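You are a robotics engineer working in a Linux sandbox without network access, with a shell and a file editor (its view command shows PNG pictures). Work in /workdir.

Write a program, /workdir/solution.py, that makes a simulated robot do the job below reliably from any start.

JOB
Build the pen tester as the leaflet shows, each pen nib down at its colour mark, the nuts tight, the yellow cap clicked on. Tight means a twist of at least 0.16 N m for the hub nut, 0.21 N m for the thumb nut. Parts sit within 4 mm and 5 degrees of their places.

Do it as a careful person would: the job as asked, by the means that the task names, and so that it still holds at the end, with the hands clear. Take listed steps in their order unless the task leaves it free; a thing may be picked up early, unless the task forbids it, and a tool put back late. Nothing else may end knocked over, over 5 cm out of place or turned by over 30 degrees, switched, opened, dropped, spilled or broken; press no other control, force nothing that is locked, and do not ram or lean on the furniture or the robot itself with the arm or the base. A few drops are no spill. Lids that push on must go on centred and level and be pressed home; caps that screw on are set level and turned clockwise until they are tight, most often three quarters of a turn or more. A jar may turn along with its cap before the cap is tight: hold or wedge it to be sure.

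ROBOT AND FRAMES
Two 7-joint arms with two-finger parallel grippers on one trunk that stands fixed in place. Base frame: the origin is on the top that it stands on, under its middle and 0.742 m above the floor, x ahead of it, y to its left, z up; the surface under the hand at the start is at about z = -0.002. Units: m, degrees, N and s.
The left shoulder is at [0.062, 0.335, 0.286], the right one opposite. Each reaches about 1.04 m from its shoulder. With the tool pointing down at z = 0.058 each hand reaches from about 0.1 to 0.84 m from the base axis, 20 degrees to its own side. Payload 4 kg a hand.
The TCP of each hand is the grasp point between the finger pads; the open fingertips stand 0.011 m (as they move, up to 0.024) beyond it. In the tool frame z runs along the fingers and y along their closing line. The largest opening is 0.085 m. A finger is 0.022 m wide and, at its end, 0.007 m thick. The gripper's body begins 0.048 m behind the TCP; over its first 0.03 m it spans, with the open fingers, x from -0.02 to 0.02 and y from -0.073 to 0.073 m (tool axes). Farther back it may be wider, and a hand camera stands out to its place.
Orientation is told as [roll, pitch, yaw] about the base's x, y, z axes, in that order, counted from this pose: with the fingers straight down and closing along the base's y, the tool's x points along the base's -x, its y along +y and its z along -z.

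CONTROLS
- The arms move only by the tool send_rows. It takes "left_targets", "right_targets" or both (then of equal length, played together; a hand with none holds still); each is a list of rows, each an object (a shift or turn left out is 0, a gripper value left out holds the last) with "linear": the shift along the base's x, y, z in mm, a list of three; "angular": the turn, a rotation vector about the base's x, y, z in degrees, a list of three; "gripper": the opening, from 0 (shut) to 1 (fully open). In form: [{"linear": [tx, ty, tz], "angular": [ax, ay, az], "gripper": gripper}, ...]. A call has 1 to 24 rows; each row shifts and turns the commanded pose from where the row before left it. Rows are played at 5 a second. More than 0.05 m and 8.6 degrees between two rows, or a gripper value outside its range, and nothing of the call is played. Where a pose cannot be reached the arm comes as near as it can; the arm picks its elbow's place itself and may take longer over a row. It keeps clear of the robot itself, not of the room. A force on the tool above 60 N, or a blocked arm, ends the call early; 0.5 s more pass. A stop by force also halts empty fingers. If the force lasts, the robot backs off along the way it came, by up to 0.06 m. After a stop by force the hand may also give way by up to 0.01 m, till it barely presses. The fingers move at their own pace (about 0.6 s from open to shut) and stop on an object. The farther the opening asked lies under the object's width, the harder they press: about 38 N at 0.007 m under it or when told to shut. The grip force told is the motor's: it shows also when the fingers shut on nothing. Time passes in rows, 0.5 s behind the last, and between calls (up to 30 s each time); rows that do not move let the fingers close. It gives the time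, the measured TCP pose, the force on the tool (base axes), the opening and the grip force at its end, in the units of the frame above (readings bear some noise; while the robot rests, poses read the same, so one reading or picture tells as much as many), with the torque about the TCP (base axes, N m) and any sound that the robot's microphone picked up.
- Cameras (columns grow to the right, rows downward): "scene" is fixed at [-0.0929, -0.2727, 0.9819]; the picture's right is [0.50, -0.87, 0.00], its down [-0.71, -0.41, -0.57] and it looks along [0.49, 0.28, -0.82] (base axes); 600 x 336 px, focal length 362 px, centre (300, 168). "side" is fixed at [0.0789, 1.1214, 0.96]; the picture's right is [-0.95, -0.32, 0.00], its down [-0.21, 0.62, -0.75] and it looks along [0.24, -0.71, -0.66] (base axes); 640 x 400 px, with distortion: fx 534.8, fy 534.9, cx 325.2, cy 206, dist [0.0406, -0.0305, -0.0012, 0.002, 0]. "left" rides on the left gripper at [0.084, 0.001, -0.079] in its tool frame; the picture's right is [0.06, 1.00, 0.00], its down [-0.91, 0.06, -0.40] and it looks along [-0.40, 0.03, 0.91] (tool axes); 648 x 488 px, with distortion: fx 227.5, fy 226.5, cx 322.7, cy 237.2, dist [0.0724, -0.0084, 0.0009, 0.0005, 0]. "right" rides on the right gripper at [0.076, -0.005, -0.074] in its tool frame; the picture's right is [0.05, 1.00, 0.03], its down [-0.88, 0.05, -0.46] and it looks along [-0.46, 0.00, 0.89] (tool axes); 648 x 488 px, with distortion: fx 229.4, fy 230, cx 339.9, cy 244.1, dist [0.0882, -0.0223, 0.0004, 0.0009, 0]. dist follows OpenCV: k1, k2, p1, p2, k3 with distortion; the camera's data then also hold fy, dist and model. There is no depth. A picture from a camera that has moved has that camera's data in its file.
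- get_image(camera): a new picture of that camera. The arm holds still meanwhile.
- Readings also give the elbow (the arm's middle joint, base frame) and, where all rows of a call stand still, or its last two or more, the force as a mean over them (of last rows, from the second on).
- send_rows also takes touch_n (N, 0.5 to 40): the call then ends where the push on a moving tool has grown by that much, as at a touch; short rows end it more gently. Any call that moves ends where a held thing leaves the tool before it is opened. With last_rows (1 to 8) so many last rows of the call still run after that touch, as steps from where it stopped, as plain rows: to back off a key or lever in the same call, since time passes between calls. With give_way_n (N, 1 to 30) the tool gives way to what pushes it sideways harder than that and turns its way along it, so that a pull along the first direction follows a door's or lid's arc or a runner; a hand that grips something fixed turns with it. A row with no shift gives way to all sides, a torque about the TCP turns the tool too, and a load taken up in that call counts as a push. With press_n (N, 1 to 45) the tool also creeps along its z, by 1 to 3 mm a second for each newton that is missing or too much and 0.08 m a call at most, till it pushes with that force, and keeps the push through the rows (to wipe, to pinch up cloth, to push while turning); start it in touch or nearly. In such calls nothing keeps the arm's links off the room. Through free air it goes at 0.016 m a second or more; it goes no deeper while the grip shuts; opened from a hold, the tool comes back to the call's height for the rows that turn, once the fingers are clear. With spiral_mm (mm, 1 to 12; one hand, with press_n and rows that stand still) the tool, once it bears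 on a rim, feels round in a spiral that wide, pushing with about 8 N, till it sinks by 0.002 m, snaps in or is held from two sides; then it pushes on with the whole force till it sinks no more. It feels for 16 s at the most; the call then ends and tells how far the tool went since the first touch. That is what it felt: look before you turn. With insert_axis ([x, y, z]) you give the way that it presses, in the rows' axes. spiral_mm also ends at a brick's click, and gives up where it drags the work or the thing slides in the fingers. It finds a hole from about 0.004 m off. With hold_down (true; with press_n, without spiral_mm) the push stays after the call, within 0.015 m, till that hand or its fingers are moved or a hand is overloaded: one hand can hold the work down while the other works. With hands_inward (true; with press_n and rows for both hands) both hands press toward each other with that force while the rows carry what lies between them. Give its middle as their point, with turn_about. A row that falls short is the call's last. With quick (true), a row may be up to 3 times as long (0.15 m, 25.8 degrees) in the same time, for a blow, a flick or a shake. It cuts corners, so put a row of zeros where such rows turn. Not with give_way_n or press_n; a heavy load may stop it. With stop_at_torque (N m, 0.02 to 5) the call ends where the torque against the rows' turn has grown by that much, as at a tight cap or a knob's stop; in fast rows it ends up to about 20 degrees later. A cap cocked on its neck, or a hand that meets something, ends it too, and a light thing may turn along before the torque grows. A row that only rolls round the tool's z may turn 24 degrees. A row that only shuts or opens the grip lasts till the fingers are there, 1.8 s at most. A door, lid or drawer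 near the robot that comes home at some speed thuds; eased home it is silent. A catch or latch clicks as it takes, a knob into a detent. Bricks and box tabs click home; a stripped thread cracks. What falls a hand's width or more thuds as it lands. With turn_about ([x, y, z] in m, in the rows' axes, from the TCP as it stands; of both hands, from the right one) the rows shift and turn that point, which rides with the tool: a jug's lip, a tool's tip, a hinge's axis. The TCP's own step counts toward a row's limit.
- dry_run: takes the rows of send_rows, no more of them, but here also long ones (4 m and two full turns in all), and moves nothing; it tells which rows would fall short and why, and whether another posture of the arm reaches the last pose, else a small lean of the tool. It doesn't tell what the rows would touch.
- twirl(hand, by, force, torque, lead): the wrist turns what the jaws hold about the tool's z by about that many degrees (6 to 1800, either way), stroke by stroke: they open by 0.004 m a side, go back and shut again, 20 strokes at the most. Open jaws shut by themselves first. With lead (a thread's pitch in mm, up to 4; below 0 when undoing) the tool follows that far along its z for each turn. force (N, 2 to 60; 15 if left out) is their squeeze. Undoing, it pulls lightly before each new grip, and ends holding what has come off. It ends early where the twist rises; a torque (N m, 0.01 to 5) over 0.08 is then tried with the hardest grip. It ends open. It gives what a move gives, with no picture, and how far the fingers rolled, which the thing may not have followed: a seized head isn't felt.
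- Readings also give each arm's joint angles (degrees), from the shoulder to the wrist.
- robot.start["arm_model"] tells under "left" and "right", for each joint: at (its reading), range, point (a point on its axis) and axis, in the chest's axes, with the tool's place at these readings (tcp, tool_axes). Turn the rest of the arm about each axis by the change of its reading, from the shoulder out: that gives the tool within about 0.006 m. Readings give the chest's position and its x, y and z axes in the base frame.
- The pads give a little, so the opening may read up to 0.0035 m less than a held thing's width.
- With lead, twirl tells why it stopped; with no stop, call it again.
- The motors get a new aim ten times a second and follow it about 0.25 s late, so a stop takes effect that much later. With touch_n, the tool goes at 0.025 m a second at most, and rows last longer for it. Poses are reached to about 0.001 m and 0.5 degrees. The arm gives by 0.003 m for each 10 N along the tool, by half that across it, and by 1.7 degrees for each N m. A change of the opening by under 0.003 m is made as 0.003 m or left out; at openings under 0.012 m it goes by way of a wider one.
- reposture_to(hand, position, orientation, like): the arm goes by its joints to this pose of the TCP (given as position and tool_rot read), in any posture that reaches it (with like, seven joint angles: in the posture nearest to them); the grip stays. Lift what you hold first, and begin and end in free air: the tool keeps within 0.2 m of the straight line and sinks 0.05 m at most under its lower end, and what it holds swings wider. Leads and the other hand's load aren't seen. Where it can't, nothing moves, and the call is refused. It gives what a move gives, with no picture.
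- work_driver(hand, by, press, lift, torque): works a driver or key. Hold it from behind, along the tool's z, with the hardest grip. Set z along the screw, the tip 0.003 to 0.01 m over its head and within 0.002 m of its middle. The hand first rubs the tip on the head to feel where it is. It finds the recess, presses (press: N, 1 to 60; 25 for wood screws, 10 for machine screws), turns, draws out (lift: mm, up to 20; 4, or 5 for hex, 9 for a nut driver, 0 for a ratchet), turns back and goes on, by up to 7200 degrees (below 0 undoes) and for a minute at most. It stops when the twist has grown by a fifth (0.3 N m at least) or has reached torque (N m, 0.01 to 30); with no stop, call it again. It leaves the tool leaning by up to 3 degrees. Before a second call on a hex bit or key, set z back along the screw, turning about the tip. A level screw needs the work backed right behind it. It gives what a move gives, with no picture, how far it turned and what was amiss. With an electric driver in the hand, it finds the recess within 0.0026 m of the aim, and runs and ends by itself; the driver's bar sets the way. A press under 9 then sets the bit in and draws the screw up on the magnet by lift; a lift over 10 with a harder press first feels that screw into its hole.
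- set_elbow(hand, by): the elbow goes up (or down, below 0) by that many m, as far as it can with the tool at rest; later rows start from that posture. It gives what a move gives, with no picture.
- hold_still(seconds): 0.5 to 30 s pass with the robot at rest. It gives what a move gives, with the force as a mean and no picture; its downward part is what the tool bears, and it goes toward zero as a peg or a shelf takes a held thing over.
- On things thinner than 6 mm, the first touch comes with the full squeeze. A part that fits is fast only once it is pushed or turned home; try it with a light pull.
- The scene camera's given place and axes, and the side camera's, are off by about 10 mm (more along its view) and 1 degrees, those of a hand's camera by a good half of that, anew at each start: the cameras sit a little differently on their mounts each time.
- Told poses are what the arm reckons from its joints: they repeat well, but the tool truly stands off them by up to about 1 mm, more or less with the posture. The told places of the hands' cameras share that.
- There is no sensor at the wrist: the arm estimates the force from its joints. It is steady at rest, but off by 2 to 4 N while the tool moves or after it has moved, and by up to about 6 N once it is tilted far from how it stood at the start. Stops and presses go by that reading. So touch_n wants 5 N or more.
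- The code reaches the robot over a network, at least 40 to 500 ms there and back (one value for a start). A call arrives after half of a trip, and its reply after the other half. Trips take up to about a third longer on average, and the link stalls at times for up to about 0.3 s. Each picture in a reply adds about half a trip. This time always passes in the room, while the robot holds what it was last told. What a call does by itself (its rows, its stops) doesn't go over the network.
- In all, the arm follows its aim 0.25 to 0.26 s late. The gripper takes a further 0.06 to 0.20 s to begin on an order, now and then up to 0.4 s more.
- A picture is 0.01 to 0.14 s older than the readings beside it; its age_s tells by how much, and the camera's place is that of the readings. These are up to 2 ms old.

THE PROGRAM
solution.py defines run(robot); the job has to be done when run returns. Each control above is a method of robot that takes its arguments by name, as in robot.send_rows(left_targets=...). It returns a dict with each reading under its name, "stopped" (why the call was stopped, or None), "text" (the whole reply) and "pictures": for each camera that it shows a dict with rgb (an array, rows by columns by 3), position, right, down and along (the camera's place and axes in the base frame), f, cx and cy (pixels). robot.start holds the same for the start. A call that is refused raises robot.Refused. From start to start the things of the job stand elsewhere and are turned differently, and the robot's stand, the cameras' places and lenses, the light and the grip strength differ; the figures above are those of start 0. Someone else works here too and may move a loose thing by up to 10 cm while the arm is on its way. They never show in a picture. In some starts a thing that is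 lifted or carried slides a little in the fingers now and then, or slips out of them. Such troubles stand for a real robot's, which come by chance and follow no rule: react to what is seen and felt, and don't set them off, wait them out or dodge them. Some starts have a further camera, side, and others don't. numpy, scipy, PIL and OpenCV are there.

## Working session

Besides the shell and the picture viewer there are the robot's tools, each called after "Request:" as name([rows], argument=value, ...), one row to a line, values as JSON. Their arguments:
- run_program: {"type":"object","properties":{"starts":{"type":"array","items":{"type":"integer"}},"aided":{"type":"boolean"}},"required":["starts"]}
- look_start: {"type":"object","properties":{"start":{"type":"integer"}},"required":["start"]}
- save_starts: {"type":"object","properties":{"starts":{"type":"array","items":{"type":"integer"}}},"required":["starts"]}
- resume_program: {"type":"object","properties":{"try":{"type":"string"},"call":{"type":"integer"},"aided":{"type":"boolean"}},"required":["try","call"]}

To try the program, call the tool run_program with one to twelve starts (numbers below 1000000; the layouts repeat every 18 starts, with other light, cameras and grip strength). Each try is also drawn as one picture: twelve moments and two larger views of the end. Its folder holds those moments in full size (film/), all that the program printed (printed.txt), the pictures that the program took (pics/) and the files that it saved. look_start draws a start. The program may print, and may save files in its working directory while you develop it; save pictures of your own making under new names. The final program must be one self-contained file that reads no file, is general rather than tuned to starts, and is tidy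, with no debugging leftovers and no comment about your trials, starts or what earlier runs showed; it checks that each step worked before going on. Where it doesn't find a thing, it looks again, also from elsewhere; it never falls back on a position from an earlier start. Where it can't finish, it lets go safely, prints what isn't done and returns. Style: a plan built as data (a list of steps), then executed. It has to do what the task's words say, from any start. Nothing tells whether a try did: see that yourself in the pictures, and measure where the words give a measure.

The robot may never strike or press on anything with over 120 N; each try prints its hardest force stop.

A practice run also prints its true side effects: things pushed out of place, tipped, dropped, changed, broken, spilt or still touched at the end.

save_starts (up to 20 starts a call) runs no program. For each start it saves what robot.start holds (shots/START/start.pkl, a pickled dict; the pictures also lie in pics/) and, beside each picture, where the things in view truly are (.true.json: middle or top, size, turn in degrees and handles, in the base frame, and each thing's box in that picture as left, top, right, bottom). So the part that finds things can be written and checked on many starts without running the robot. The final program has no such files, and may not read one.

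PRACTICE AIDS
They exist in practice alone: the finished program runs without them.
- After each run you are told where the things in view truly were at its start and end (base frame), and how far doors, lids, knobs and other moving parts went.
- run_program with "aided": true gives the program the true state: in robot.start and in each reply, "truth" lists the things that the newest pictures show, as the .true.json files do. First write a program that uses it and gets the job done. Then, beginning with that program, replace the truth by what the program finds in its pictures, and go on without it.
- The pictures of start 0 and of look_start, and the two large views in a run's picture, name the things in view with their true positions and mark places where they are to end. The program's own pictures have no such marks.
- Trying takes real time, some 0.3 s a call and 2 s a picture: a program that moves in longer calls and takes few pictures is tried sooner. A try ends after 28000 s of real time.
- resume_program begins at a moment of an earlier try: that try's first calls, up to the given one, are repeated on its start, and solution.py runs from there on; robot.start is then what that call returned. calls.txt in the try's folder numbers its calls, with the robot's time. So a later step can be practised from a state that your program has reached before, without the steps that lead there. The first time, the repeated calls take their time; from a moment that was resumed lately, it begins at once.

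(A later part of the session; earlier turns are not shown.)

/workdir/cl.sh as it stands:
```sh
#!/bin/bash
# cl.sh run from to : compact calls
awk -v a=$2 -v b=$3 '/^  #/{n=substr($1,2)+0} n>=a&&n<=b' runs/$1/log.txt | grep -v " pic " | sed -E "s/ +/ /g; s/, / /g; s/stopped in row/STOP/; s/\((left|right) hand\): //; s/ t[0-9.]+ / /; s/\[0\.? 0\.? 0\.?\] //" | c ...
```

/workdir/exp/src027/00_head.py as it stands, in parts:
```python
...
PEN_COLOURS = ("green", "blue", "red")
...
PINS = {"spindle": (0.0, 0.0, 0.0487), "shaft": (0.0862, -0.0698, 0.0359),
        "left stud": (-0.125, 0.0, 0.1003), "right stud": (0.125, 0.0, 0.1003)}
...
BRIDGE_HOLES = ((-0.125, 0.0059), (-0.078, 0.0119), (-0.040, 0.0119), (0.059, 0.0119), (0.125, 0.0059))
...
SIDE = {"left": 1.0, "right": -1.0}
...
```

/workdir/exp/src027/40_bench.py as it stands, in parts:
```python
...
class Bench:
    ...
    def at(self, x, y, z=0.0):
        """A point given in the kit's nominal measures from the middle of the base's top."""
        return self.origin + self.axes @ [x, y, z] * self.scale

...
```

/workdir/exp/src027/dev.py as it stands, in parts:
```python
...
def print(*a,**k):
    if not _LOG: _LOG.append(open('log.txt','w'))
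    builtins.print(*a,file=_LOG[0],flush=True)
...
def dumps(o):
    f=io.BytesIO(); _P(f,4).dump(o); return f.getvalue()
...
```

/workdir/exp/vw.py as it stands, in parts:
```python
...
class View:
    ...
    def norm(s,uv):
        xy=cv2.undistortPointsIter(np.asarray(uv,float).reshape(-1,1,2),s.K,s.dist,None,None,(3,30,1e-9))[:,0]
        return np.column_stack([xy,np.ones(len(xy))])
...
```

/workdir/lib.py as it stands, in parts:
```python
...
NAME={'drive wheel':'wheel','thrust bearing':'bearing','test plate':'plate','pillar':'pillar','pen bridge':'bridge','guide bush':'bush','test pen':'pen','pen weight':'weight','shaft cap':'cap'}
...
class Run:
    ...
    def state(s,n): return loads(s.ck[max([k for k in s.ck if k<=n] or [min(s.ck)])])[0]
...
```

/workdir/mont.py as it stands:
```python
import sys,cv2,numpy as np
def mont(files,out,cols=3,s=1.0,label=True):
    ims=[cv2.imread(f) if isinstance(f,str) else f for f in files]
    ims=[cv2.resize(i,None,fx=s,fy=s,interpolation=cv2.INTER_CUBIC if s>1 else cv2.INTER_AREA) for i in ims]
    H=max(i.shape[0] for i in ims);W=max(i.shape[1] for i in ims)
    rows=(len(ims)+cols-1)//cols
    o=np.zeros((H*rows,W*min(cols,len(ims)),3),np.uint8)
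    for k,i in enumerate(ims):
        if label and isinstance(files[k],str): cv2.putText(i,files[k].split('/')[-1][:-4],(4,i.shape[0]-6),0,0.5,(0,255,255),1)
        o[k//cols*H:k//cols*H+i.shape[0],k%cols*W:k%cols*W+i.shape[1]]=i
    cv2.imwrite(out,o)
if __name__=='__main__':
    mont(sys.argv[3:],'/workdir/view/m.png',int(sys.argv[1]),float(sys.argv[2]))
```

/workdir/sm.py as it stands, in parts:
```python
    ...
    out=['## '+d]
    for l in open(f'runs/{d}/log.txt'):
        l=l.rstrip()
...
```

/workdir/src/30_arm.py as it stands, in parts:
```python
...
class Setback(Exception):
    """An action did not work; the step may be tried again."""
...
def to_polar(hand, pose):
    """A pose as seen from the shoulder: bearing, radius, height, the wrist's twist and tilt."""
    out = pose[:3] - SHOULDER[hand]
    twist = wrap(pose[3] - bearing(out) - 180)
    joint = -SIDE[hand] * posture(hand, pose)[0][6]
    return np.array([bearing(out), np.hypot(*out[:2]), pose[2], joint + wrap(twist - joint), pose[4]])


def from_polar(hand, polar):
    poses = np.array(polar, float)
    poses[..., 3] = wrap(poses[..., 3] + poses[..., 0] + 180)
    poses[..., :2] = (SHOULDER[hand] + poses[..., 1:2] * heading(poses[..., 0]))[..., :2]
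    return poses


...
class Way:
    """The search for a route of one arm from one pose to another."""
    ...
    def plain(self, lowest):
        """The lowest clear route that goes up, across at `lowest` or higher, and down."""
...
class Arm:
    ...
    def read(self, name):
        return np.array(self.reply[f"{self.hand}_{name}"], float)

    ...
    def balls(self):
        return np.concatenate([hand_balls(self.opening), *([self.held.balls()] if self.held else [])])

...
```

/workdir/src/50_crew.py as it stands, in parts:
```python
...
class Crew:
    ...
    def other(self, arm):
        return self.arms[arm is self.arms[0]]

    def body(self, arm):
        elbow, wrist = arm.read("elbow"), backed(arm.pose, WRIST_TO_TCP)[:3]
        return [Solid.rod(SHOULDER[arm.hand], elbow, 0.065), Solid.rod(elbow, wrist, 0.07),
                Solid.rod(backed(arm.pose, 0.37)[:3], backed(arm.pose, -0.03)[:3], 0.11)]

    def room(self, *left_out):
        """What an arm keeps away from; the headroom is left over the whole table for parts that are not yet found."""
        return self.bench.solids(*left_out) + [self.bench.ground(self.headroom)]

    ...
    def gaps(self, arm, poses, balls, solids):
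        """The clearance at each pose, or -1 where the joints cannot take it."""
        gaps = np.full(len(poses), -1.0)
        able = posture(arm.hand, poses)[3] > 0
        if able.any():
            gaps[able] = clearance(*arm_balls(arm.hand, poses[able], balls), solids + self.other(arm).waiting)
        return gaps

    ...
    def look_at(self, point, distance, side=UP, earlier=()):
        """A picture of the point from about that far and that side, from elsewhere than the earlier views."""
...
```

```bash
cd /workdir && cat fin.py; python3 fin.py $(ls runs | grep -E "^02[5-8]") | sed 's/bea.*bri/bri/' | cut -c1-130
```

```text
"""end state from the last aided pictures: offsets (mm) of the fitted parts from their places"""
from lib import *
for d in sys.argv[1:]:
    R=Run(d); B=R.state(1e9).bench; out={}
    for (place,kind),p in B.built.items():
        x=dict(PINS).get(place) or (min((x for x,_ in BRIDGE_HOLES),key=lambda x:np.linalg.norm((B.at(x,0)-p.top)[:2])),0)
        for n in R.ns[::-1]:
            T=[t for t in R.log[n][2].get('truth') or [] if NAME.get(t['name'])==kind and np.linalg.norm(t['centre']-p.middle)<0.018]
            if T: out.setdefault(kind,[]).append('%.1f/%d'%(1000*np.linalg.norm((T[0]['centre']-B.at(*x[:2]))[:2]),T[0]['tilt'])); break
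    print(d,*(k[:3]+' '+' '.join(v) for k,v in out.items()))
025_start21 bri 1.0/0 bus 0.5/0 0.3/0 0.3/0 pen 0.6/1 0.7/1 1.0/1 wei 2.6/1 2.1/1 2.4/1
025_start24 bri 0.6/0 bus 0.3/0 0.4/0 0.9/0 pen 1.0/1 1.5/1 1.3/1 wei 2.1/1 2.4/1 2.8/1
025_start25 bri 0.1/0 bus 0.5/0 0.7/0 0.3/0 pen 1.5/1 0.7/1 1.1/1 wei 1.9/1 2.1/1 2.5/1
025_start29 bri 1.7/0 bus 1.2/0 2.2/0 2.1/0 pen 2.1/1 2.2/1 2.1/1 wei 3.0/1 3.6/1 3.2/1
025_start31 bri 0.9/0 bus 0.4/0 0.9/0 0.8/0 pen 1.4/1 1.4/1 1.5/1 wei 2.6/1 2.2/1 2.0/1
025_start39 bri 0.5/0 bus 0.4/0 0.4/0 0.6/0 pen 0.8/2 0.4/2 0.5/1 wei 3.3/2 2.6/2
025_start69 bri 1.3/0 bus 1.1/0 0.9/0 1.0/0 pen 0.4/1 1.8/1 1.9/0 wei 1.4/1 2.8/1 1.9/0
025_start78 bri 0.5/0 bus 0.2/0 0.8/0 0.9/0 pen 1.3/0 0.8/1 0.9/1 wei 1.3/0 1.7/1 2.9/1
025_start98 bri 0.3/0 bus 0.2/0 0.1/0 0.8/0 pen 0.2/2 1.1/2 1.2/2 wei 2.5/2 3.1/2 2.9/2
026_start1 bri 0.9/0 bus 1.8/0 1.3/0 0.9/0 pen 1.8/2 1.2/1 0.9/0 wei 3.5/2 2.5/1 0.9/0
026_start10 bri 1.1/0 bus 1.4/0 1.4/0 0.5/0 pen 1.4/3 1.4/1 0.5/1 wei 2.8/3 2.3/1 0.5/1
026_start12 bri 0.9/0 bus 1.3/0 0.8/0 0.5/0 pen 1.3/2 0.8/1 0.5/2 wei 2.8/2 2.5/1 3.2/2
026_start14 bri 0.7/0 bus 0.6/0 0.1/0 1.5/0 pen 1.6/1 0.1/1 1.5/1 wei 2.9/1 1.5/1 2.2/1
026_start2 bri 0.4/0 bus 0.1/0 0.2/0
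026_start25 bri 0.7/0 bus 0.5/0 0.3/0 0.5/0 pen 0.5/1 0.3/1 0.5/1 wei 2.7/1 2.5/1 2.2/1
026_start39 bri 1.3/0 bus 1.7/0 2.6/0 2.0/0 pen 2.2/1 2.6/2 1.2/1 wei 3.0/1 4.1/2 0.2/1
026_start4 bri 0.6/0 bus 0.7/0 0.6/0 0.9/0 pen 1.7/2 1.4/1 1.5/1 wei 3.8/2 2.3/1 2.2/1
026_start5 bri 0.8/0 bus 0.5/0 0.5/0 0.7/0 pen 1.5/1 1.2/1 0.9/2 wei 2.5/1 2.1/1 3.1/2
027_start1008 bri 0.8/0 bus 0.4/0 0.6/0 0.0/0 pen 0.7/2 0.6/1 0.0/2 wei 1.6/2 0.6/1 2.2/2
027_start1016 bri 0.3/0
027_start1017 bri 1.0/0 bus 0.3/0 1.6/0 0.7/0 pen 1.3/2 1.6/0 1.0/2 wei 3.1/2 2.3/0 2.8/2
027_start1019 bri 0.9/0 bus 1.3/0 1.2/0 1.9/0 pen 1.3/0 1.2/1 2.2/0 wei 0.7/0 3.2/1 3.1/0
027_start1021 bri 0.5/0 bus 0.9/0 0.6/0 0.7/0 pen 0.9/2 0.6/2 1.7/1 wei 3.9/2 2.5/2 2.6/1
027_start1023 bri 0.5/0 bus 0.7/0 0.8/0 0.9/0 pen 1.6/1 0.8/1 0.1/2 wei 2.8/1 1.3/1 2.3/2
027_start1024 bea 1.3/0 whe 0.8/0 pla 0.3/0 cap 0.8/0
027_start1025 bri 2.6/0 bus 1.8/0 1.8/0 2.4/0 pen 1.8/1 1.1/1 2.4/1 wei 2.0/1 1.1/1 2.8/1
027_start2 bri 0.2/0 bus 1.1/0 1.3/0 0.7/0 pen 1.1/1 1.3/2 1.1/2 wei 2.0/1 3.0/2 2.0/2
028_start1016 bri 1.1/0 bus 0.2/0 0.8/0 0.6/0 pen 0.2/1 0.8/2 1.4/1 wei 2.4/1 2.4/2 2.4/1
028_start1024 bri 1.3/0 bus 1.2/0 1.0/0 2.1/0 pen 1.2/2 0.8/1 2.1/1 wei 2.6/2 1.3/1 1.2/1
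028_start1028 bri 1.0/0 bus 0.9/0 0.7/0 0.3/0 pen 1.8/1 1.8/1 1.7/2 wei 2.3/1 2.8/1 3.5/2
028_start1032 bri 0.8/0 bus 0.4/0 0.8/0 0.4/0 pen 1.2/2 0.8/2 0.4/1 wei 2.2/2 3.3/2 1.4/1
028_start1034 bri 1.3/0 bus 1.4/0 1.7/0 1.0/0 pen 1.4/0 1.7/1 1.0/1 wei 2.3/0 3.6/1 2.3/1
028_start1035 bri 0.6/0 bus 0.1/0 0.8/0 1.4/0 pen 0.1/2 0.8/1 1.4/2 wei 1.4/2 2.7/1 4.1/2
028_start1039 bri 0.8/0 bus 1.0/0 0.6/0 0.8/0 pen 1.0/1 0.6/1 0.8/2 wei 3.2/1 2.0/1 2.9/2
028_start1042 bri 0.8/0 bus 0.4/0 0.5/0 0.6/0 pen 0.4/2 1.4/1 0.9/1 wei 2.4/2 2.4/1 2.3/1
028_start1043 bri 0.6/0 bus 1.2/0 0.6/0 1.4/0 pen 0.7/1 1.6/1 1.9/2 wei 0.3/1 2.7/1 3.6/2
```

```bash
cd /workdir && cat > t59.py <<'E'
import re,glob,collections,numpy as np
Z=collections.defaultdict(list)
for f in glob.glob('runs/02[3-8]*/log.txt'):
    for l in open(f):
        m=re.match(r'\s+locate (.*) \[(.*)\] (\S+)',l)
        if m:
            v=[float(x) for x in m[2].split()]
            if abs(v[2])>0.05: Z[m[1].split()[-1] if 'pen' in m[1] else m[1]].append((v[2],float(m[3])))
for k,v in Z.items():
    v=np.array(v); print(k,len(v),np.percentile(v[:,0],[0,2,50,90,98,100]).round(1),np.percentile(v[:,1],[0,2,10,50]).round(2))
E
python3 t59.py; sed -n 40,75p runs/028_start1042/log.txt | grep -v "pic\|reposture" | cut -c1-110
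```

```text
bearing 51 [-1.9 -1.8 -0.4  0.2  0.7  0.8] [0.47 0.49 0.52 0.6 ]
wheel 51 [-1.8 -1.3  0.4  1.   1.6  1.6] [0.68 0.7  0.73 0.76]
plate 53 [-2.  -1.8 -0.4  0.3  0.8  1.2] [0.58 0.58 0.62 0.66]
cap 139 [-3.  -1.9 -0.2  1.   1.8  2.5] [0.3  0.37 0.41 0.48]
hub nut 145 [-2.  -1.3 -0.1  1.2  2.   3. ] [0.51 0.53 0.56 0.62]
pillar 98 [-3.2 -2.6 -0.2  0.4  0.6  1.2] [0.46 0.52 0.56 0.61]
bridge 45 [-2.  -1.5  0.1  0.6  1.8  1.9] [0.39 0.4  0.42 0.46]
thumb nut 301 [-2.9 -1.9  0.2  1.4  2.5  3.7] [0.37 0.38 0.41 0.46]
bush 147 [-2.2 -0.9  0.4  1.1  1.4  2.2] [0.47 0.5  0.54 0.62]
pen 136 [-3.5 -2.   0.2  1.4  2.   2.4] [0.34 0.37 0.42 0.5 ]
weight 144 [-1.8 -0.9  0.8  1.6  2.1  3.9] [0.35 0.37 0.44 0.5 ]
  #39 t60.5 r 2 [-40.1 -21.7  21.1]   -> [0.147, -0.4693, 0.3409] [0.0, 2.3, 45.1] F[0.1, -0.5, 0.4] M-0.11 w0
  #41 t63.1 r 3 [-63.   -9.6  31.6]   -> [0.0842, -0.4784, 0.3729] [-0.1, -2.8, 25.1] F[1.1, -0.7, 0.2] M-0.15
  #43 t65.8 r 2 [-39.    7.8  21. ]   -> [0.0451, -0.4706, 0.394] [-0.3, -6.6, 11.7] F[0.5, -0.1, 0.8] M-0.09 
  #45 t68.9 r 5 [ -28.7 -104.9  -23.6]   -> [0.0169, -0.5763, 0.3696] [0.0, 0.1, -20.0] F[0.7, 1.2, -0.9] M-0.
  #46 t71.2 l 8 [ -49.4   14.5 -117.3] [85.0]  -> [0.2403, 0.1851, 0.2425] [-0.1, 14.9, -74.9] F[0.5, -0.8, -1
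  #48 t74.4 l 12 [-149.9 -222.6    0. ] [85.0]  -> [0.0901, -0.0382, 0.2422] [0.0, 15.3, -105.0] F[0.8, -0.2, 
  #51 t80.5 l 11 [-172.1  167.4   68.3] [85.0]  -> [-0.0818, 0.1298, 0.3116] [0.1, -2.1, -143.9] F[0.3, 0.8, -
  #52 t82.5 l 7 [-144.3  -76.8  -51.4] [85.0]  -> [-0.2262, 0.0529, 0.259] [0.0, 0.0, 164.9] F[0.8, 0.2, -0.7]
  #55 t93.0 l 7 [ 79.9 123.7  89.7] [85.0]  -> [-0.1458, 0.1769, 0.3499] [0.2, -1.7, -155.5] F[0.4, -0.1, 0.7]
  #56 t95.0 l 6 [164.2 -72.4   9.8] [85.0]  -> [0.0191, 0.1038, 0.3592] [-0.3, -0.1, -126.7] F[-0.4, -0.5, -0.
  #57 t96.7 l 6 [150.3  25.1  -6.4] [85.0]  -> [0.1689, 0.1291, 0.3525] [-0.2, 2.4, -103.7] F[-0.7, -0.8, 0.3]
  #59 t102.0 l 8 [167.3  98.3 -51.8] [85.0]  -> [0.3362, 0.2274, 0.3009] [0.1, 8.3, -90.5] F[0.4, -0.8, 0.3] M
  #60 t105.2 l 9 [ 55.7 263.8 -58.2] [85.0]  -> [0.3922, 0.4912, 0.2433] [0.0, 15.1, -75.0] F[0.1, 0.8, -1.4] 
  #63 t111.3 l 11 [ 206.5 -143.6    0. ] [85.0]  -> [0.5976, 0.3474, 0.2426] [0.1, 15.0, -120.0] F[0.0, -0.2, 
  #65 t113.8 l 9 [ 91.  195.2   0. ] [85.0]  -> [0.6891, 0.5436, 0.2416] [0.1, 14.7, -120.0] F[0.0, 0.1, -0.9]
  #67 t117.1 l 13 [ -39.2 -360.9    0. ] [85.0]  -> [0.6492, 0.182, 0.2423] [-0.1, 15.3, -165.0] F[0.5, 0.0, 0
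  #69 t119.8 l 10 [  5.  270.1   0. ] [85.0]  -> [0.6553, 0.4519, 0.2424] [0.3, 14.9, -118.3] F[0.9, -0.3, -0.
  #70 t122.3 l 10 [-156.7  296.7    0. ] [85.0]  -> [0.498, 0.7492, 0.2431] [0.1, 15.0, -60.2] F[0.0, 0.8, -1.
  #72 t126.4 l 16 [ 172.5 -354.4   90. ] [85.0]  -> [0.6707, 0.3938, 0.3331] [-0.3, 15.2, -123.1] F[1.3, 1.2, 
  #73 t129.4 l 12 [ -81.3 -391.     0. ] [85.0]  -> [0.5892, 0.0034, 0.3324] [-0.4, 15.1, 173.5] F[-0.4, -0.9,
  #74 t133.1 l 16 [-339.9 -275.   -90. ] [85.0]  -> [0.2492, -0.2719, 0.2423] [0.1, 14.9, 105.2] F[1.4, -1.2, 
```

```bash
cd /workdir && python3 - <<'E'
import glob,json,collections
K=collections.Counter(); N=collections.Counter()
for f in glob.glob('shots/*/pics/*.true.json'):
    j=json.load(open(f)); T=j if isinstance(j,list) else j.get('things',j)
    for t in T: K.update(t.keys()); N[t['name']]+=1
print(K,N); print(json.dumps(T[0]))
E
cat > t60.py <<'E'
from lib import *
import re
for d in sorted(os.listdir('runs')):
    if d[:3] not in ('025','026','027','028'): continue
    L=open(f'runs/{d}/log.txt').read(); out=[]
    for c in PEN_COLOURS:
        p=re.findall(rf'locate {c} pen \[(.*?)\]',L)
        w=L.rfind(f"part='weight', place='{c} mark'")
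        if w<0 or len(p)<2: continue
        e=L.find('=====',w+10); ww=re.findall(r'locate weight \[(.*?)\]',L[w:e])
        f=lambda s:'%4.1f,%4.1f'%tuple(map(float,s.split()[:2]))
        first=[x for x in p if abs(float(x.split()[2]))>0.04]
        out.append(' '.join(f(x) for x in ((first or p)[-1],p[-1],ww[-1])) if ww else '')
    print(d[:3]+d[9:].rjust(5),' | '.join(out),'U'*L.count('UPRIGHT'))
E
python3 t60.py
```

```text
Counter({'name': 2432, 'centre': 2432, 'size': 2432, 'yaw': 2432, 'tilt': 2432, 'foot_top_z': 2432, 'box': 1888}) Counter({'test pen': 456, 'pen weight': 456, 'guide bush': 452, 'pillar': 304, 'drive wheel': 152, 'thrust bearing': 152, 'test plate': 152, 'pen bridge': 152, 'shaft cap': 152, 'hub nut': 4})
{"name": "drive wheel", "centre": [0.36, 0.43, 0.006], "size": [0.039, 0.039, 0.026], "yaw": 51.0, "tilt": 0, "foot_top_z": [-0.007, 0.019], "box": [448, 84, 495, 127]}
025   21  0.1, 0.8 -0.3,-1.2 -0.2, 3.5 |  0.5,-0.8 -0.0, 1.5  0.9, 0.6 | -0.3, 0.0 -0.2,-0.2  1.9, 1.7 
025   24  0.2, 0.8  0.2,-0.1  2.0, 1.4 |  0.7,-0.1 -0.8,-0.0  2.2,-0.6 |  0.2,-0.2  0.1,-0.1  1.4,-1.0 
025   25  0.3, 0.1 -0.2,-0.9 -0.8,-0.8 |  1.0,-0.4 -0.1,-0.1  1.9, 1.0 | -2.3, 0.1  2.4,-0.5 -1.5,-0.3 
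025   29 -0.0, 0.1  0.7,-0.5 -0.1,-2.1 | -0.1,-0.5  0.9,-2.0 -0.7,-0.4 |  0.0,-0.5  0.3, 0.2  2.5,-1.0 
025   31  0.7, 0.8 -0.4, 0.7  0.7, 0.9 | -0.2,-1.1  1.2, 0.6  0.7, 0.6 |  0.5, 0.8 -0.2, 0.3  1.6,-1.5 
025   39  1.6, 0.3 -3.7, 2.3  0.3,-0.4 |  1.5,-0.6  0.4, 0.5  0.7, 1.1 |  
025   69  0.5,-0.1 -1.3, 1.5  0.7,-2.2 |  0.1,-0.7 -0.3, 0.1  1.0,-0.8 |  0.3, 1.8 -0.7,-1.7  0.9,-0.6 
025   78  0.9, 0.5 -0.4, 0.5  0.1, 1.1 |  0.1,-0.6  0.1,-0.2  1.5,-0.5 | -1.2,-1.0  1.3, 0.8 -0.4,-2.1 
025   98 -0.9,-1.2  0.2,-0.5  0.0,-0.9 |  1.2, 0.1  0.2,-0.3  1.4,-0.1 |  0.6,-2.0 -0.3,-0.1  0.4,-0.9 
026    1 -0.6,-1.3 -1.1,-2.0  1.1,-1.9 |  0.9,-1.8  1.7,-0.4  2.2,-1.8 |  0.3,-0.3  1.4, 0.8 -1.0, 0.3 
026   10 -1.9,-1.4 -3.1,-1.6  0.2,-2.3 |  0.2,-1.4  1.3,-2.1  0.7,-0.2 |  0.6, 0.5  0.1, 1.2 -0.9,-0.9 
026   12 -1.3,-0.0 -0.8, 0.3 -1.2,-0.8 | -1.3, 0.5 -1.1, 1.6  1.9,-3.6 | -2.1,-0.9 -1.9,-1.9 -1.0,-0.8 
026   14 -1.1,-0.3 -0.3, 0.0 -1.5, 0.8 | -0.0, 0.6  0.3, 1.0 -1.0,-0.8 | -0.5,-2.2  0.0,-0.3  0.2,-2.3 
026    2  
026   25 -0.0, 0.1  0.4, 1.4 -0.9, 0.5 | -0.0, 1.8  0.8, 1.7  1.8, 0.7 | -1.0,-0.0  0.1,-0.2  3.7, 0.4 
026   39 -0.4,-0.1  0.6, 0.2 -1.0, 0.4 | -0.2,-0.4 -2.5, 1.9 -0.7,-0.6 |  1.9, 0.8  2.7, 3.4  3.0, 0.2 U
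026    4  0.2,-0.7 -1.1,-0.7 -0.5,-0.1 | -1.0,-0.8  0.9, 2.0  0.3, 0.1 | -0.6, 0.6 -0.3,-0.0 -0.0, 1.5 
026    5 -0.6,-0.3 -0.4, 0.2  0.2, 2.5 | -0.8,-0.0 -0.2, 0.7 -2.0,-1.4 | -1.2,-1.2 -2.1,-0.6  0.0,-0.9 
027 1008 -1.7, 0.1 -1.7, 0.1 -0.2, 0.7 | -0.2, 0.1 -1.1, 0.8 -1.0, 0.3 |  1.1, 2.4  1.1, 2.4 -0.7, 0.6 
027 1016  
027 1017 -0.8,-2.1 -1.4,-2.0 -1.3,-0.6 |  0.6, 0.4  0.7, 0.4 -0.7, 0.8 | -0.4,-1.7 -0.7,-1.3  0.9,-1.6 
027 1019 -0.0, 0.7 -0.0, 0.7 -0.1, 0.1 | -0.6,-1.4  0.5, 0.7 -1.4,-0.1 |  0.2, 0.1 -2.1, 1.3 -0.1, 0.6 
027 1021 -1.3,-0.8 -1.3,-0.8 -1.6,-0.6 | -0.0,-2.1  0.4,-0.9 -0.1,-0.6 |  0.5, 0.4  0.3, 0.1 -1.0,-2.3 
027 1023 -0.8, 0.1 -1.2,-0.0 -1.2,-0.1 | -0.3, 0.7 -0.3, 0.4  0.5,-1.1 |  1.8,-0.5  0.6,-1.0  2.9,-1.8 
027 1024  
027 1025  2.2,-0.7  3.7, 0.3  0.5, 0.7 |  0.3,-0.4  1.3,-1.6 -0.1, 1.1 |  0.5,-1.3 -0.9, 0.2  0.8, 2.3 U
027    2  1.4, 0.0 -0.1,-0.0  2.0,-0.5 |  1.6,-0.6  0.4, 0.2  3.2, 0.2 | -0.0,-2.0 -0.0,-2.0  0.8, 0.2 
028 1016  0.8,-0.9  0.8,-0.9 -1.6, 1.9 | -1.6, 0.0 -1.8,-0.1 -0.9, 1.2 | -0.1, 0.2  0.0, 0.7 -1.2,-2.2 
028 1024  0.3,-0.5  3.0,-1.4  1.3, 0.5 |  0.6,-2.4  1.6,-0.0  2.1, 0.8 | -0.8,-0.3 -0.9,-0.7  0.5, 1.3 
028 1028  0.9, 0.6 -1.1,-0.9 -0.2,-1.4 |  2.5,-0.2  0.5,-0.0  0.1,-2.7 |  1.2,-1.4 -0.5,-2.1 -1.2, 1.2 
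028 1032  0.6, 0.0  0.3, 0.7  1.3, 2.1 |  2.0,-1.5  3.0,-1.3  1.3,-0.9 | -1.0,-0.6  0.7,-0.3  1.5, 1.1 
028 1034  0.8, 0.6 -0.1, 0.3 -0.0, 0.8 |  0.6,-0.6 -0.5, 0.7 -0.2, 1.2 | -0.7,-0.4 -0.2, 0.1  1.5, 0.4 
028 1035  0.6,-1.9  0.7,-2.0  1.5,-0.7 |  0.6,-0.9  0.9, 0.8  2.2, 1.4 | -1.0,-1.7 -1.3,-2.0 -0.7,-0.5 
028 1039  0.7, 0.3 -0.1, 0.6  1.7, 2.0 | -0.9,-0.1 -0.9,-0.1  2.6, 1.2 |  0.6, 1.9  0.5, 2.0  1.0, 1.4 
028 1042  0.1,-0.7  2.3,-1.1  0.6, 0.2 | -0.7,-0.3 -0.7, 0.7 -1.3,-0.7 | -0.1, 0.1  0.3, 1.2  1.5, 0.6 
028 1043 -1.0, 1.3 -1.0, 1.3  0.1, 1.1 | -0.6,-1.0  0.6, 0.3  0.9, 0.8 |  2.8, 0.5  2.9, 1.5  1.4, 0.6 
```

```bash
cd /workdir && cat > fin3.py <<'E'
"""end offsets (mm, kit axes) against a base pose fitted to the truth"""
from lib import *
ALL=[]
for d in sys.argv[1:]:
    R=Run(d); B=R.state(1e9).bench; T={}
    for (place,kind),p in B.built.items():
        x=dict(PINS).get(place) or (min((x for x,_ in BRIDGE_HOLES),key=lambda x:np.linalg.norm((B.at(x,0)-p.top)[:2])),0)
        for n in R.ns[::-1]:
            t=[t for t in R.log[n][2].get('truth') or [] if NAME.get(t['name'])==kind and np.linalg.norm(t['centre']-p.middle)<0.018]
            if t: T[place,kind]=(np.array(x[:2]),1000*((t[0]['centre']-B.at(*x[:2]))@B.axes)[:2],t[0]['tilt']); break
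    W={'cap':2,'plate':1.2,'bearing':1,'wheel':1,'pillar':1}
    A=np.concatenate([W[k]*np.array([[1,0,-x[1]],[0,1,x[0]]]) for (_,k),(x,o,_) in T.items() if k in W]); b=np.concatenate([W[k]*o for (_,k),(x,o,_) in T.items() if k in W])
    c=np.linalg.lstsq(A,b)[0]; off={k:o-np.array([[1,0,-x[1]],[0,1,x[0]]])@c for k,(x,o,_) in T.items()}
    f=lambda k:'%4.1f,%4.1f'%tuple(off[k]) if k in off else '-'
    ws=[np.linalg.norm(off[k]) for k in off if k[1]=='weight']; ALL+=ws
    if ws: print(d[:3]+d[9:].rjust(5),'base %.1f'%np.hypot(*c[:2]),'bri',f(('spindle','bridge')),*('| '+f((c+' mark','bush'))+' '+f((c+' mark','weight')) for c in PEN_COLOURS),'max %.1f'%max(ws))
print(np.percentile(ALL,[10,50,90,97,100]).round(1))
E
python3 fin3.py $(ls runs | grep -E "^02[5-8]")
```

```text
025   21 base 0.5 bri  0.6, 1.0 |  0.2, 0.7 -2.8, 0.6 | -0.3, 0.1 -1.4, 2.1 | -0.5, 0.3 -1.6, 2.3 max 2.8
025   24 base 0.1 bri  0.5,-0.2 |  0.2, 0.2 -1.0, 2.1 | -0.4, 0.1  0.4, 2.2 | -0.2, 0.7  1.7, 1.9 max 2.5
025   25 base 0.7 bri -0.4, 0.8 |  0.1, 0.6  1.1,-0.4 |  0.3, 0.6  0.3, 2.6 | -0.0, 0.4  1.0,-1.6 max 2.6
025   29 base 1.2 bri  0.9, 0.2 |  0.5,-0.0  2.6, 0.7 |  1.2,-0.2  2.1,-1.3 |  1.6, 1.1  2.7, 2.0 max 3.4
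025   31 base 0.1 bri -0.8, 0.2 | -0.3,-0.0 -2.5, 0.5 | -0.8,-0.1 -0.3, 2.1 | -0.7, 0.1  1.0, 1.6 max 2.5
025   39 base 0.9 bri -0.3, 0.4 | -0.6, 0.9 -3.6, 0.7 | -0.5, 0.7 -0.6, 3.7 |  0.3, 1.1 - max 3.7
025   69 base 0.7 bri  0.7,-0.2 |  0.2,-0.2  1.1, 0.9 |  0.5, 0.4  2.5, 0.7 |  0.6, 0.2  1.6, 0.4 max 2.6
025   78 base 0.2 bri  0.5,-0.2 |  0.2, 0.2 -0.9, 1.1 |  0.6, 0.2  0.5, 1.2 |  0.9,-0.2  2.9,-0.0 max 2.9
025   98 base 0.5 bri  0.7, 0.3 |  0.6, 0.4  2.5,-0.8 |  0.4, 0.2  0.7, 3.2 |  1.1,-0.1  3.2, 0.7 max 3.3
026    1 base 1.3 bri -0.4, 0.1 |  0.4,-0.3  2.4, 0.7 |  0.0,-0.1  1.1, 1.9 | -0.5,-0.2 -1.5,-0.2 max 2.5
026   10 base 0.6 bri -0.0, 0.4 |  0.7, 0.8  2.7,-1.2 |  0.5, 0.5  0.4, 1.5 |  0.1,-0.3  0.1,-1.3 max 3.0
026   12 base 0.9 bri -0.0, 0.2 | -0.3,-0.5 -0.7,-2.5 |  0.3,-0.3  3.4, 0.1 |  0.9,-0.2  2.5,-2.5 max 3.5
026   14 base 0.1 bri -0.8,-0.1 | -0.4,-0.9 -1.6,-2.7 | -0.1, 0.1  0.7,-1.0 |  0.5,-1.0  1.5,-1.1 max 3.2
026   25 base 0.3 bri -0.2,-0.6 | -0.8, 0.2 -2.7,-0.9 | -0.5, 0.2 -2.5, 1.1 |  0.2, 0.0  0.1, 2.0 max 2.9
026   39 base 1.3 bri -0.5, 0.0 | -0.7,-0.2 -2.7,-0.2 | -1.6,-0.9 -3.6,-1.0 | -0.9,-0.7 -0.0, 1.3 max 3.8
026    4 base 0.4 bri -0.1,-0.3 |  0.3,-0.6  0.7,-3.8 |  0.1,-0.7 -1.9,-0.3 | -0.5,-0.3 -1.7,-1.1 max 3.8
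026    5 base 0.6 bri -0.3,-0.0 | -0.1,-0.3 -2.1,-0.1 |  0.9,-0.6  0.7,-2.6 |  0.0,-1.2  1.8,-3.4 max 3.8
027 1008 base 0.9 bri  0.5, 0.2 |  0.4, 0.1  0.9,-1.8 |  1.2,-1.1  0.2,-1.3 |  0.6,-1.2 -1.5,-0.7 max 2.0
027 1017 base 0.5 bri -0.1,-0.5 | -0.0, 0.4  2.8, 0.4 | -0.4,-1.1  0.4,-1.8 |  0.0,-0.2  2.1, 1.9 max 2.9
027 1019 base 0.9 bri -0.3, 0.1 | -0.6, 0.0 -0.5, 1.0 | -0.1,-0.4 -0.4,-2.4 | -0.1,-1.2 -1.2,-2.1 max 2.4
027 1021 base 0.8 bri  0.5, 0.8 |  0.9, 0.4  2.6,-2.2 |  0.6, 0.6  2.3, 2.1 |  0.7, 0.9  2.6, 1.4 max 3.4
027 1023 base 0.1 bri  0.2,-0.6 | -0.1,-0.2  1.2,-2.0 |  0.1,-1.3  1.1,-1.2 |  0.0,-1.8  0.6, 1.3 max 2.4
027 1025 base 1.5 bri  0.8, 0.7 |  0.3, 0.4  1.0,-0.8 |  0.2,-0.1  0.0,-1.1 | -0.0, 0.6 -2.0, 1.1 max 2.3
027    2 base 0.3 bri  0.3, 0.3 | -0.2, 1.4 -0.3, 2.4 | -0.8, 0.8 -1.0, 2.8 |  0.0, 0.5  2.0, 0.7 max 2.9
028 1016 base 0.3 bri  0.7,-0.3 | -0.3,-0.2 -1.5,-2.1 |  0.4,-0.2 -0.8,-2.1 |  0.1, 0.6  2.0,-0.6 max 2.5
028 1024 base 0.8 bri  0.6,-0.5 |  0.4,-0.1 -1.7, 1.9 |  0.4,-0.4 -1.8, 0.3 |  1.1,-1.5 -0.4,-1.6 max 2.6
028 1028 base 0.7 bri  0.3,-0.2 |  0.2,-0.2  1.2,-1.1 |  0.0, 0.4  2.1,-0.4 | -0.3, 0.2  2.7,-0.6 max 2.8
028 1032 base 0.6 bri  0.9,-0.2 |  0.4, 0.0 -1.7, 0.8 |  1.2, 0.2  1.9, 3.3 |  0.6, 0.7  0.5, 1.7 max 3.8
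028 1034 base 0.7 bri -0.6, 0.6 | -0.6,-0.2 -1.6,-0.1 | -1.0, 0.5 -2.9, 0.7 | -0.4, 0.2 -1.3, 1.3 max 3.0
028 1035 base 0.1 bri  0.6,-0.0 |  0.1, 0.3  0.1, 1.7 |  0.2,-0.7 -2.6,-0.8 |  1.3,-0.7  4.1,-0.6 max 4.2
028 1039 base 0.1 bri -0.6, 0.6 | -1.0, 0.0 -3.2, 0.5 | -0.6, 0.4 -1.8, 1.2 | -0.5, 0.7 -2.7, 1.2 max 3.2
028 1042 base 0.4 bri  0.3,-0.2 | -0.2, 0.8 -1.7, 2.2 | -0.1, 0.0  1.4,-1.4 |  0.4, 0.3 -2.4, 0.2 max 2.7
028 1043 base 0.6 bri -0.4,-0.1 | -0.8, 0.6 -0.1,-0.6 |  0.3,-0.2 -0.3, 1.9 |  0.1, 0.5 -0.5, 2.6 max 2.7
[1.4 2.4 3.4 3.8 4.2]
```

```bash
cd /workdir && ./cl.sh 028_start1042 92 113 130 | grep -v reposture; cat > t61.py <<'E'
from lib import *
R=Run('028_start1042'); S=R.state(112); print(S.headroom,S.active.hand)
idle=S.active; twist=np.clip(to_polar(idle.hand,idle.pose)[3],-100,100); print(to_polar(idle.hand,idle.pose),S.other(idle).pose)
P=[(SIDE[idle.hand]*o,r,0.37,t,0) for o in (75,100,50,125,25,0,-20) for t in (twist,0) for r in (0.25,0.22)]
rests=from_polar(idle.hand,P); g=S.gaps(idle,rests,idle.balls(),S.room())
print(np.column_stack([P,g])[g>0.045])
solids=S.room()+S.body(S.other(idle))
for goal in rests[g>0.045]:
    w=Way(idle.hand,idle.pose,goal,idle.balls(),solids); t=time.time(); print(w.last,w.end_gaps,w.plain(0.37) is not None,time.time()-t)
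for x,y,_ in sorted(PINS.values()):
    def tr(arm,goals,opening=None):
        print(arm.hand,len(goals),goals[:3]); raise Setback('x')
    S.travel=tr
    try: S.look_at(S.bench.at(x,y,0.1),0.17)
    except Setback as e: print(e)
E
python3 t61.py
```

```text
 #92 r 5 [72.1 5. -8.2] [85.0] -> [0.115 -0.4917 0.3035] [0.0 17.2 64.2] F[-1.0 1.0 0.5] M-0.17 w0.0851 g0.0 q[-48 -26 -4 128 15 7
 #93 r 4 [53.1 26.1 -6.5] [85.0] -> [0.1686 -0.465 0.2971] [0.1 17.3 96.2] F[-0.5 0.2 -0.1] M0.03 w0.0851 g0.0 q[-34 -28 -4 130 13
 #95 r 4 [41.7 43.2 -6.5] [85.0] -> [0.21 -0.4223 0.2901] [0.0 16.6 128.3] F[0.3 -0.5 1.5] M-0.08 w0.0851 g0.0 q[-11 -30 1 132 12 
 #96 r 4 [25.1 55.6 -6.6] [85.0] -> [0.2353 -0.3668 0.2833] [0.3 16.5 160.2] F[0.3 -0.1 0.3] M-0.03 w0.0851 g0.1 q[5 -31 4 133 9 6
 #98 r 4 [ 4.8 61.8 -6.5] [85.0] -> [0.2393 -0.3046 0.2771] [0.0 16.3 -167.8] F[-0.5 0.7 0.7] M-0.1 w0.0851 g0.0 q[13 -30 4 134 1 
 #100 r 4 [-16.6 60.7 -6.5] [85.0] -> [0.2231 -0.2438 0.2701] [0.2 15.8 -135.8] F[0.1 0.3 0.9] M-0.11 w0.0851 g0.2 q[20 -28 3 134 
 #102 r 4 [-36.6 52.3 -6.6] [85.0] -> [0.1866 -0.1916 0.2638] [0.0 15.5 -103.9] F[0.7 0.0 1.1] M-0.19 w0.0851 g0.1 q[30 -24 1 134 
 #103 r 4 [-53. 37.3 -6.5] [85.0] -> [0.1335 -0.1552 0.257] [0.0 15.6 -71.8] F[0.5 -0.8 0.9] M0.0 w0.0851 g0.0 q[43 -21 0 134 -16 
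 #104 r 4 [-63.4 17.5 -6.5] [85.0] -> [0.0711 -0.1374 0.2503] [-0.2 15.1 -39.9] F[-0.2 0.7 0.2] M-0.08 w0.0851 g0.0 q[55 -17 -5 13
 #105 r 5 [-82.8 -9.9 -8.2] [85.0] -> [-0.0117 -0.1472 0.2423] [-0.2 15.0 0.0] F[0.5 -0.6 0.8] M-0.01 w0.0851 g0.0 q[69 -12 -14 13
 #108 r 7 [ 0. 0. 36.4] [85.0] -> [-0.0127 -0.1466 0.2796] [0.1 -0.1 27.2] F[0.5 0.5 0.4] M-0.1 w0.0851 g0.0 q[92 -14 -14 123 -4 7
 #110 r 7 [-55.5 55.1 0. ] [85.0] -> [-0.0683 -0.0919 0.2784] [-0.1 -15.1 61.1] F[1.0 -1.8 -0.2] M-0.01 w0.0851 g0.1 q[122 -7 -11 
 #111 r 13 [-366.7 81.2 0. ] [85.0] -> [-0.4338 -0.0106 0.2791] [-0.3 -14.9 90.0] F[0.3 -1.1 -0.5] M-0.13 w0.0851 g0.0 q[144 36 -1
survey: need at least one array to concatenate
Traceback (most recent call last):
 File "solution.py" line 2098 in carry_out
 getattr(self step.action)(*filter(None step[1:]))
 ~~~~~~~~~~~~~~~~~~~~~~~~~~^^^^^^^^^^^^^^^^^^^^^^^^^
 File "solution.py" line 1864 in survey
 bench.measure_base(close)
 ~~~~~~~~~~~~~~~~~~^^^^^^^
 File "solution.py" line 1177 in measure_base
 found quality = fit_outline(views outline found spread (4 3 2 1.5 1))
 ~~~~~~~~~~~^^^^^^^^^^^^^^^^^^^^^^^^^^^^^^^^^^^^^^^^^^^^^^^^^^
 File "solution.py" line 420 in fit_outline
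 weight = np.concatenate([edge[2] * free for edge free in zip(edges clear)])
ValueError: need at least one array to concatenate

===== Step(action='survey' part=None place=None) try 1 call 112
 #113 r 3 [ 0. 0. 80.9] -> [-0.4346 -0.0105 0.3597] [-0.2 -14.9 90.0] F[0.7 -1.3 0.7] M-0.16 w0.0851 g0.1 q[146 36 -18 51 25 90 11
0.16 right
[147.1404   0.5884   0.2791 122.8596 -15.    ] [   0.1247    0.5715    0.37   -107.4882    0.    ]
[[-100.        0.22      0.37    100.        0.        0.0467]
 [-100.        0.22      0.37      0.        0.        0.0499]
 [-125.        0.25      0.37    100.        0.        0.0707]
 [-125.        0.22      0.37    100.        0.        0.0682]
 [-125.        0.25      0.37      0.        0.        0.0641]
 [-125.        0.22      0.37      0.        0.        0.0682]
 [  -0.        0.22      0.37    100.        0.        0.0542]
 [  20.        0.25      0.37    100.        0.        0.0707]
 [  20.        0.22      0.37    100.        0.        0.0682]
 [  20.        0.25      0.37      0.        0.        0.0707]
 [  20.        0.22      0.37      0.        0.        0.0682]]
[-100.      0.22    0.37  100.      0.  ] [0.053  0.0467] False 0.22296476364135742
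[-100.      0.22    0.37    0.      0.  ] [0.053  0.0499] False 0.20874333381652832
[-125.      0.25    0.37  100.      0.  ] [0.053  0.0707] False 0.22965312004089355
[-125.      0.22    0.37  100.      0.  ] [0.053  0.0682] False 0.23153257369995117
[-125.      0.25    0.37    0.      0.  ] [0.053  0.0641] False 0.21773290634155273
[-125.      0.22    0.37   -0.      0.  ] [0.053  0.0682] False 0.2177896499633789
[  0.     0.22   0.37 100.     0.  ] [0.053  0.0542] False 0.14453577995300293
[ 20.     0.25   0.37 100.     0.  ] [0.053  0.0707] False 0.1173856258392334
[ 20.     0.22   0.37 100.     0.  ] [0.053  0.0682] False 0.11518645286560059
[20.    0.25  0.37  0.    0.  ] [0.053  0.0707] False 0.12740731239318848
[20.    0.22  0.37  0.    0.  ] [0.053  0.0682] False 0.12946534156799316
right 53 [[  0.3868   0.1545   0.217  255.       0.    ]
 [  0.4587   0.164    0.217  300.       0.    ]
 [  0.3965   0.1907   0.2505 255.      15.    ]]
x
right 96 [[  0.3894   0.2296   0.217   45.       0.    ]
 [  0.3223   0.0677   0.217  270.       0.    ]
 [  0.4172   0.1626   0.217    0.       0.    ]]
x
right 88 [[ 0.2814  0.2217  0.217  45.      0.    ]
 [ 0.3059  0.1792  0.217  15.      0.    ]
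 [ 0.3092  0.1546  0.217   0.      0.    ]]
x
right 107 [[  0.3004   0.1461   0.217   45.       0.    ]
 [  0.325    0.1036   0.217   15.       0.    ]
 [  0.2808  -0.0031   0.217  300.       0.    ]]
x
```

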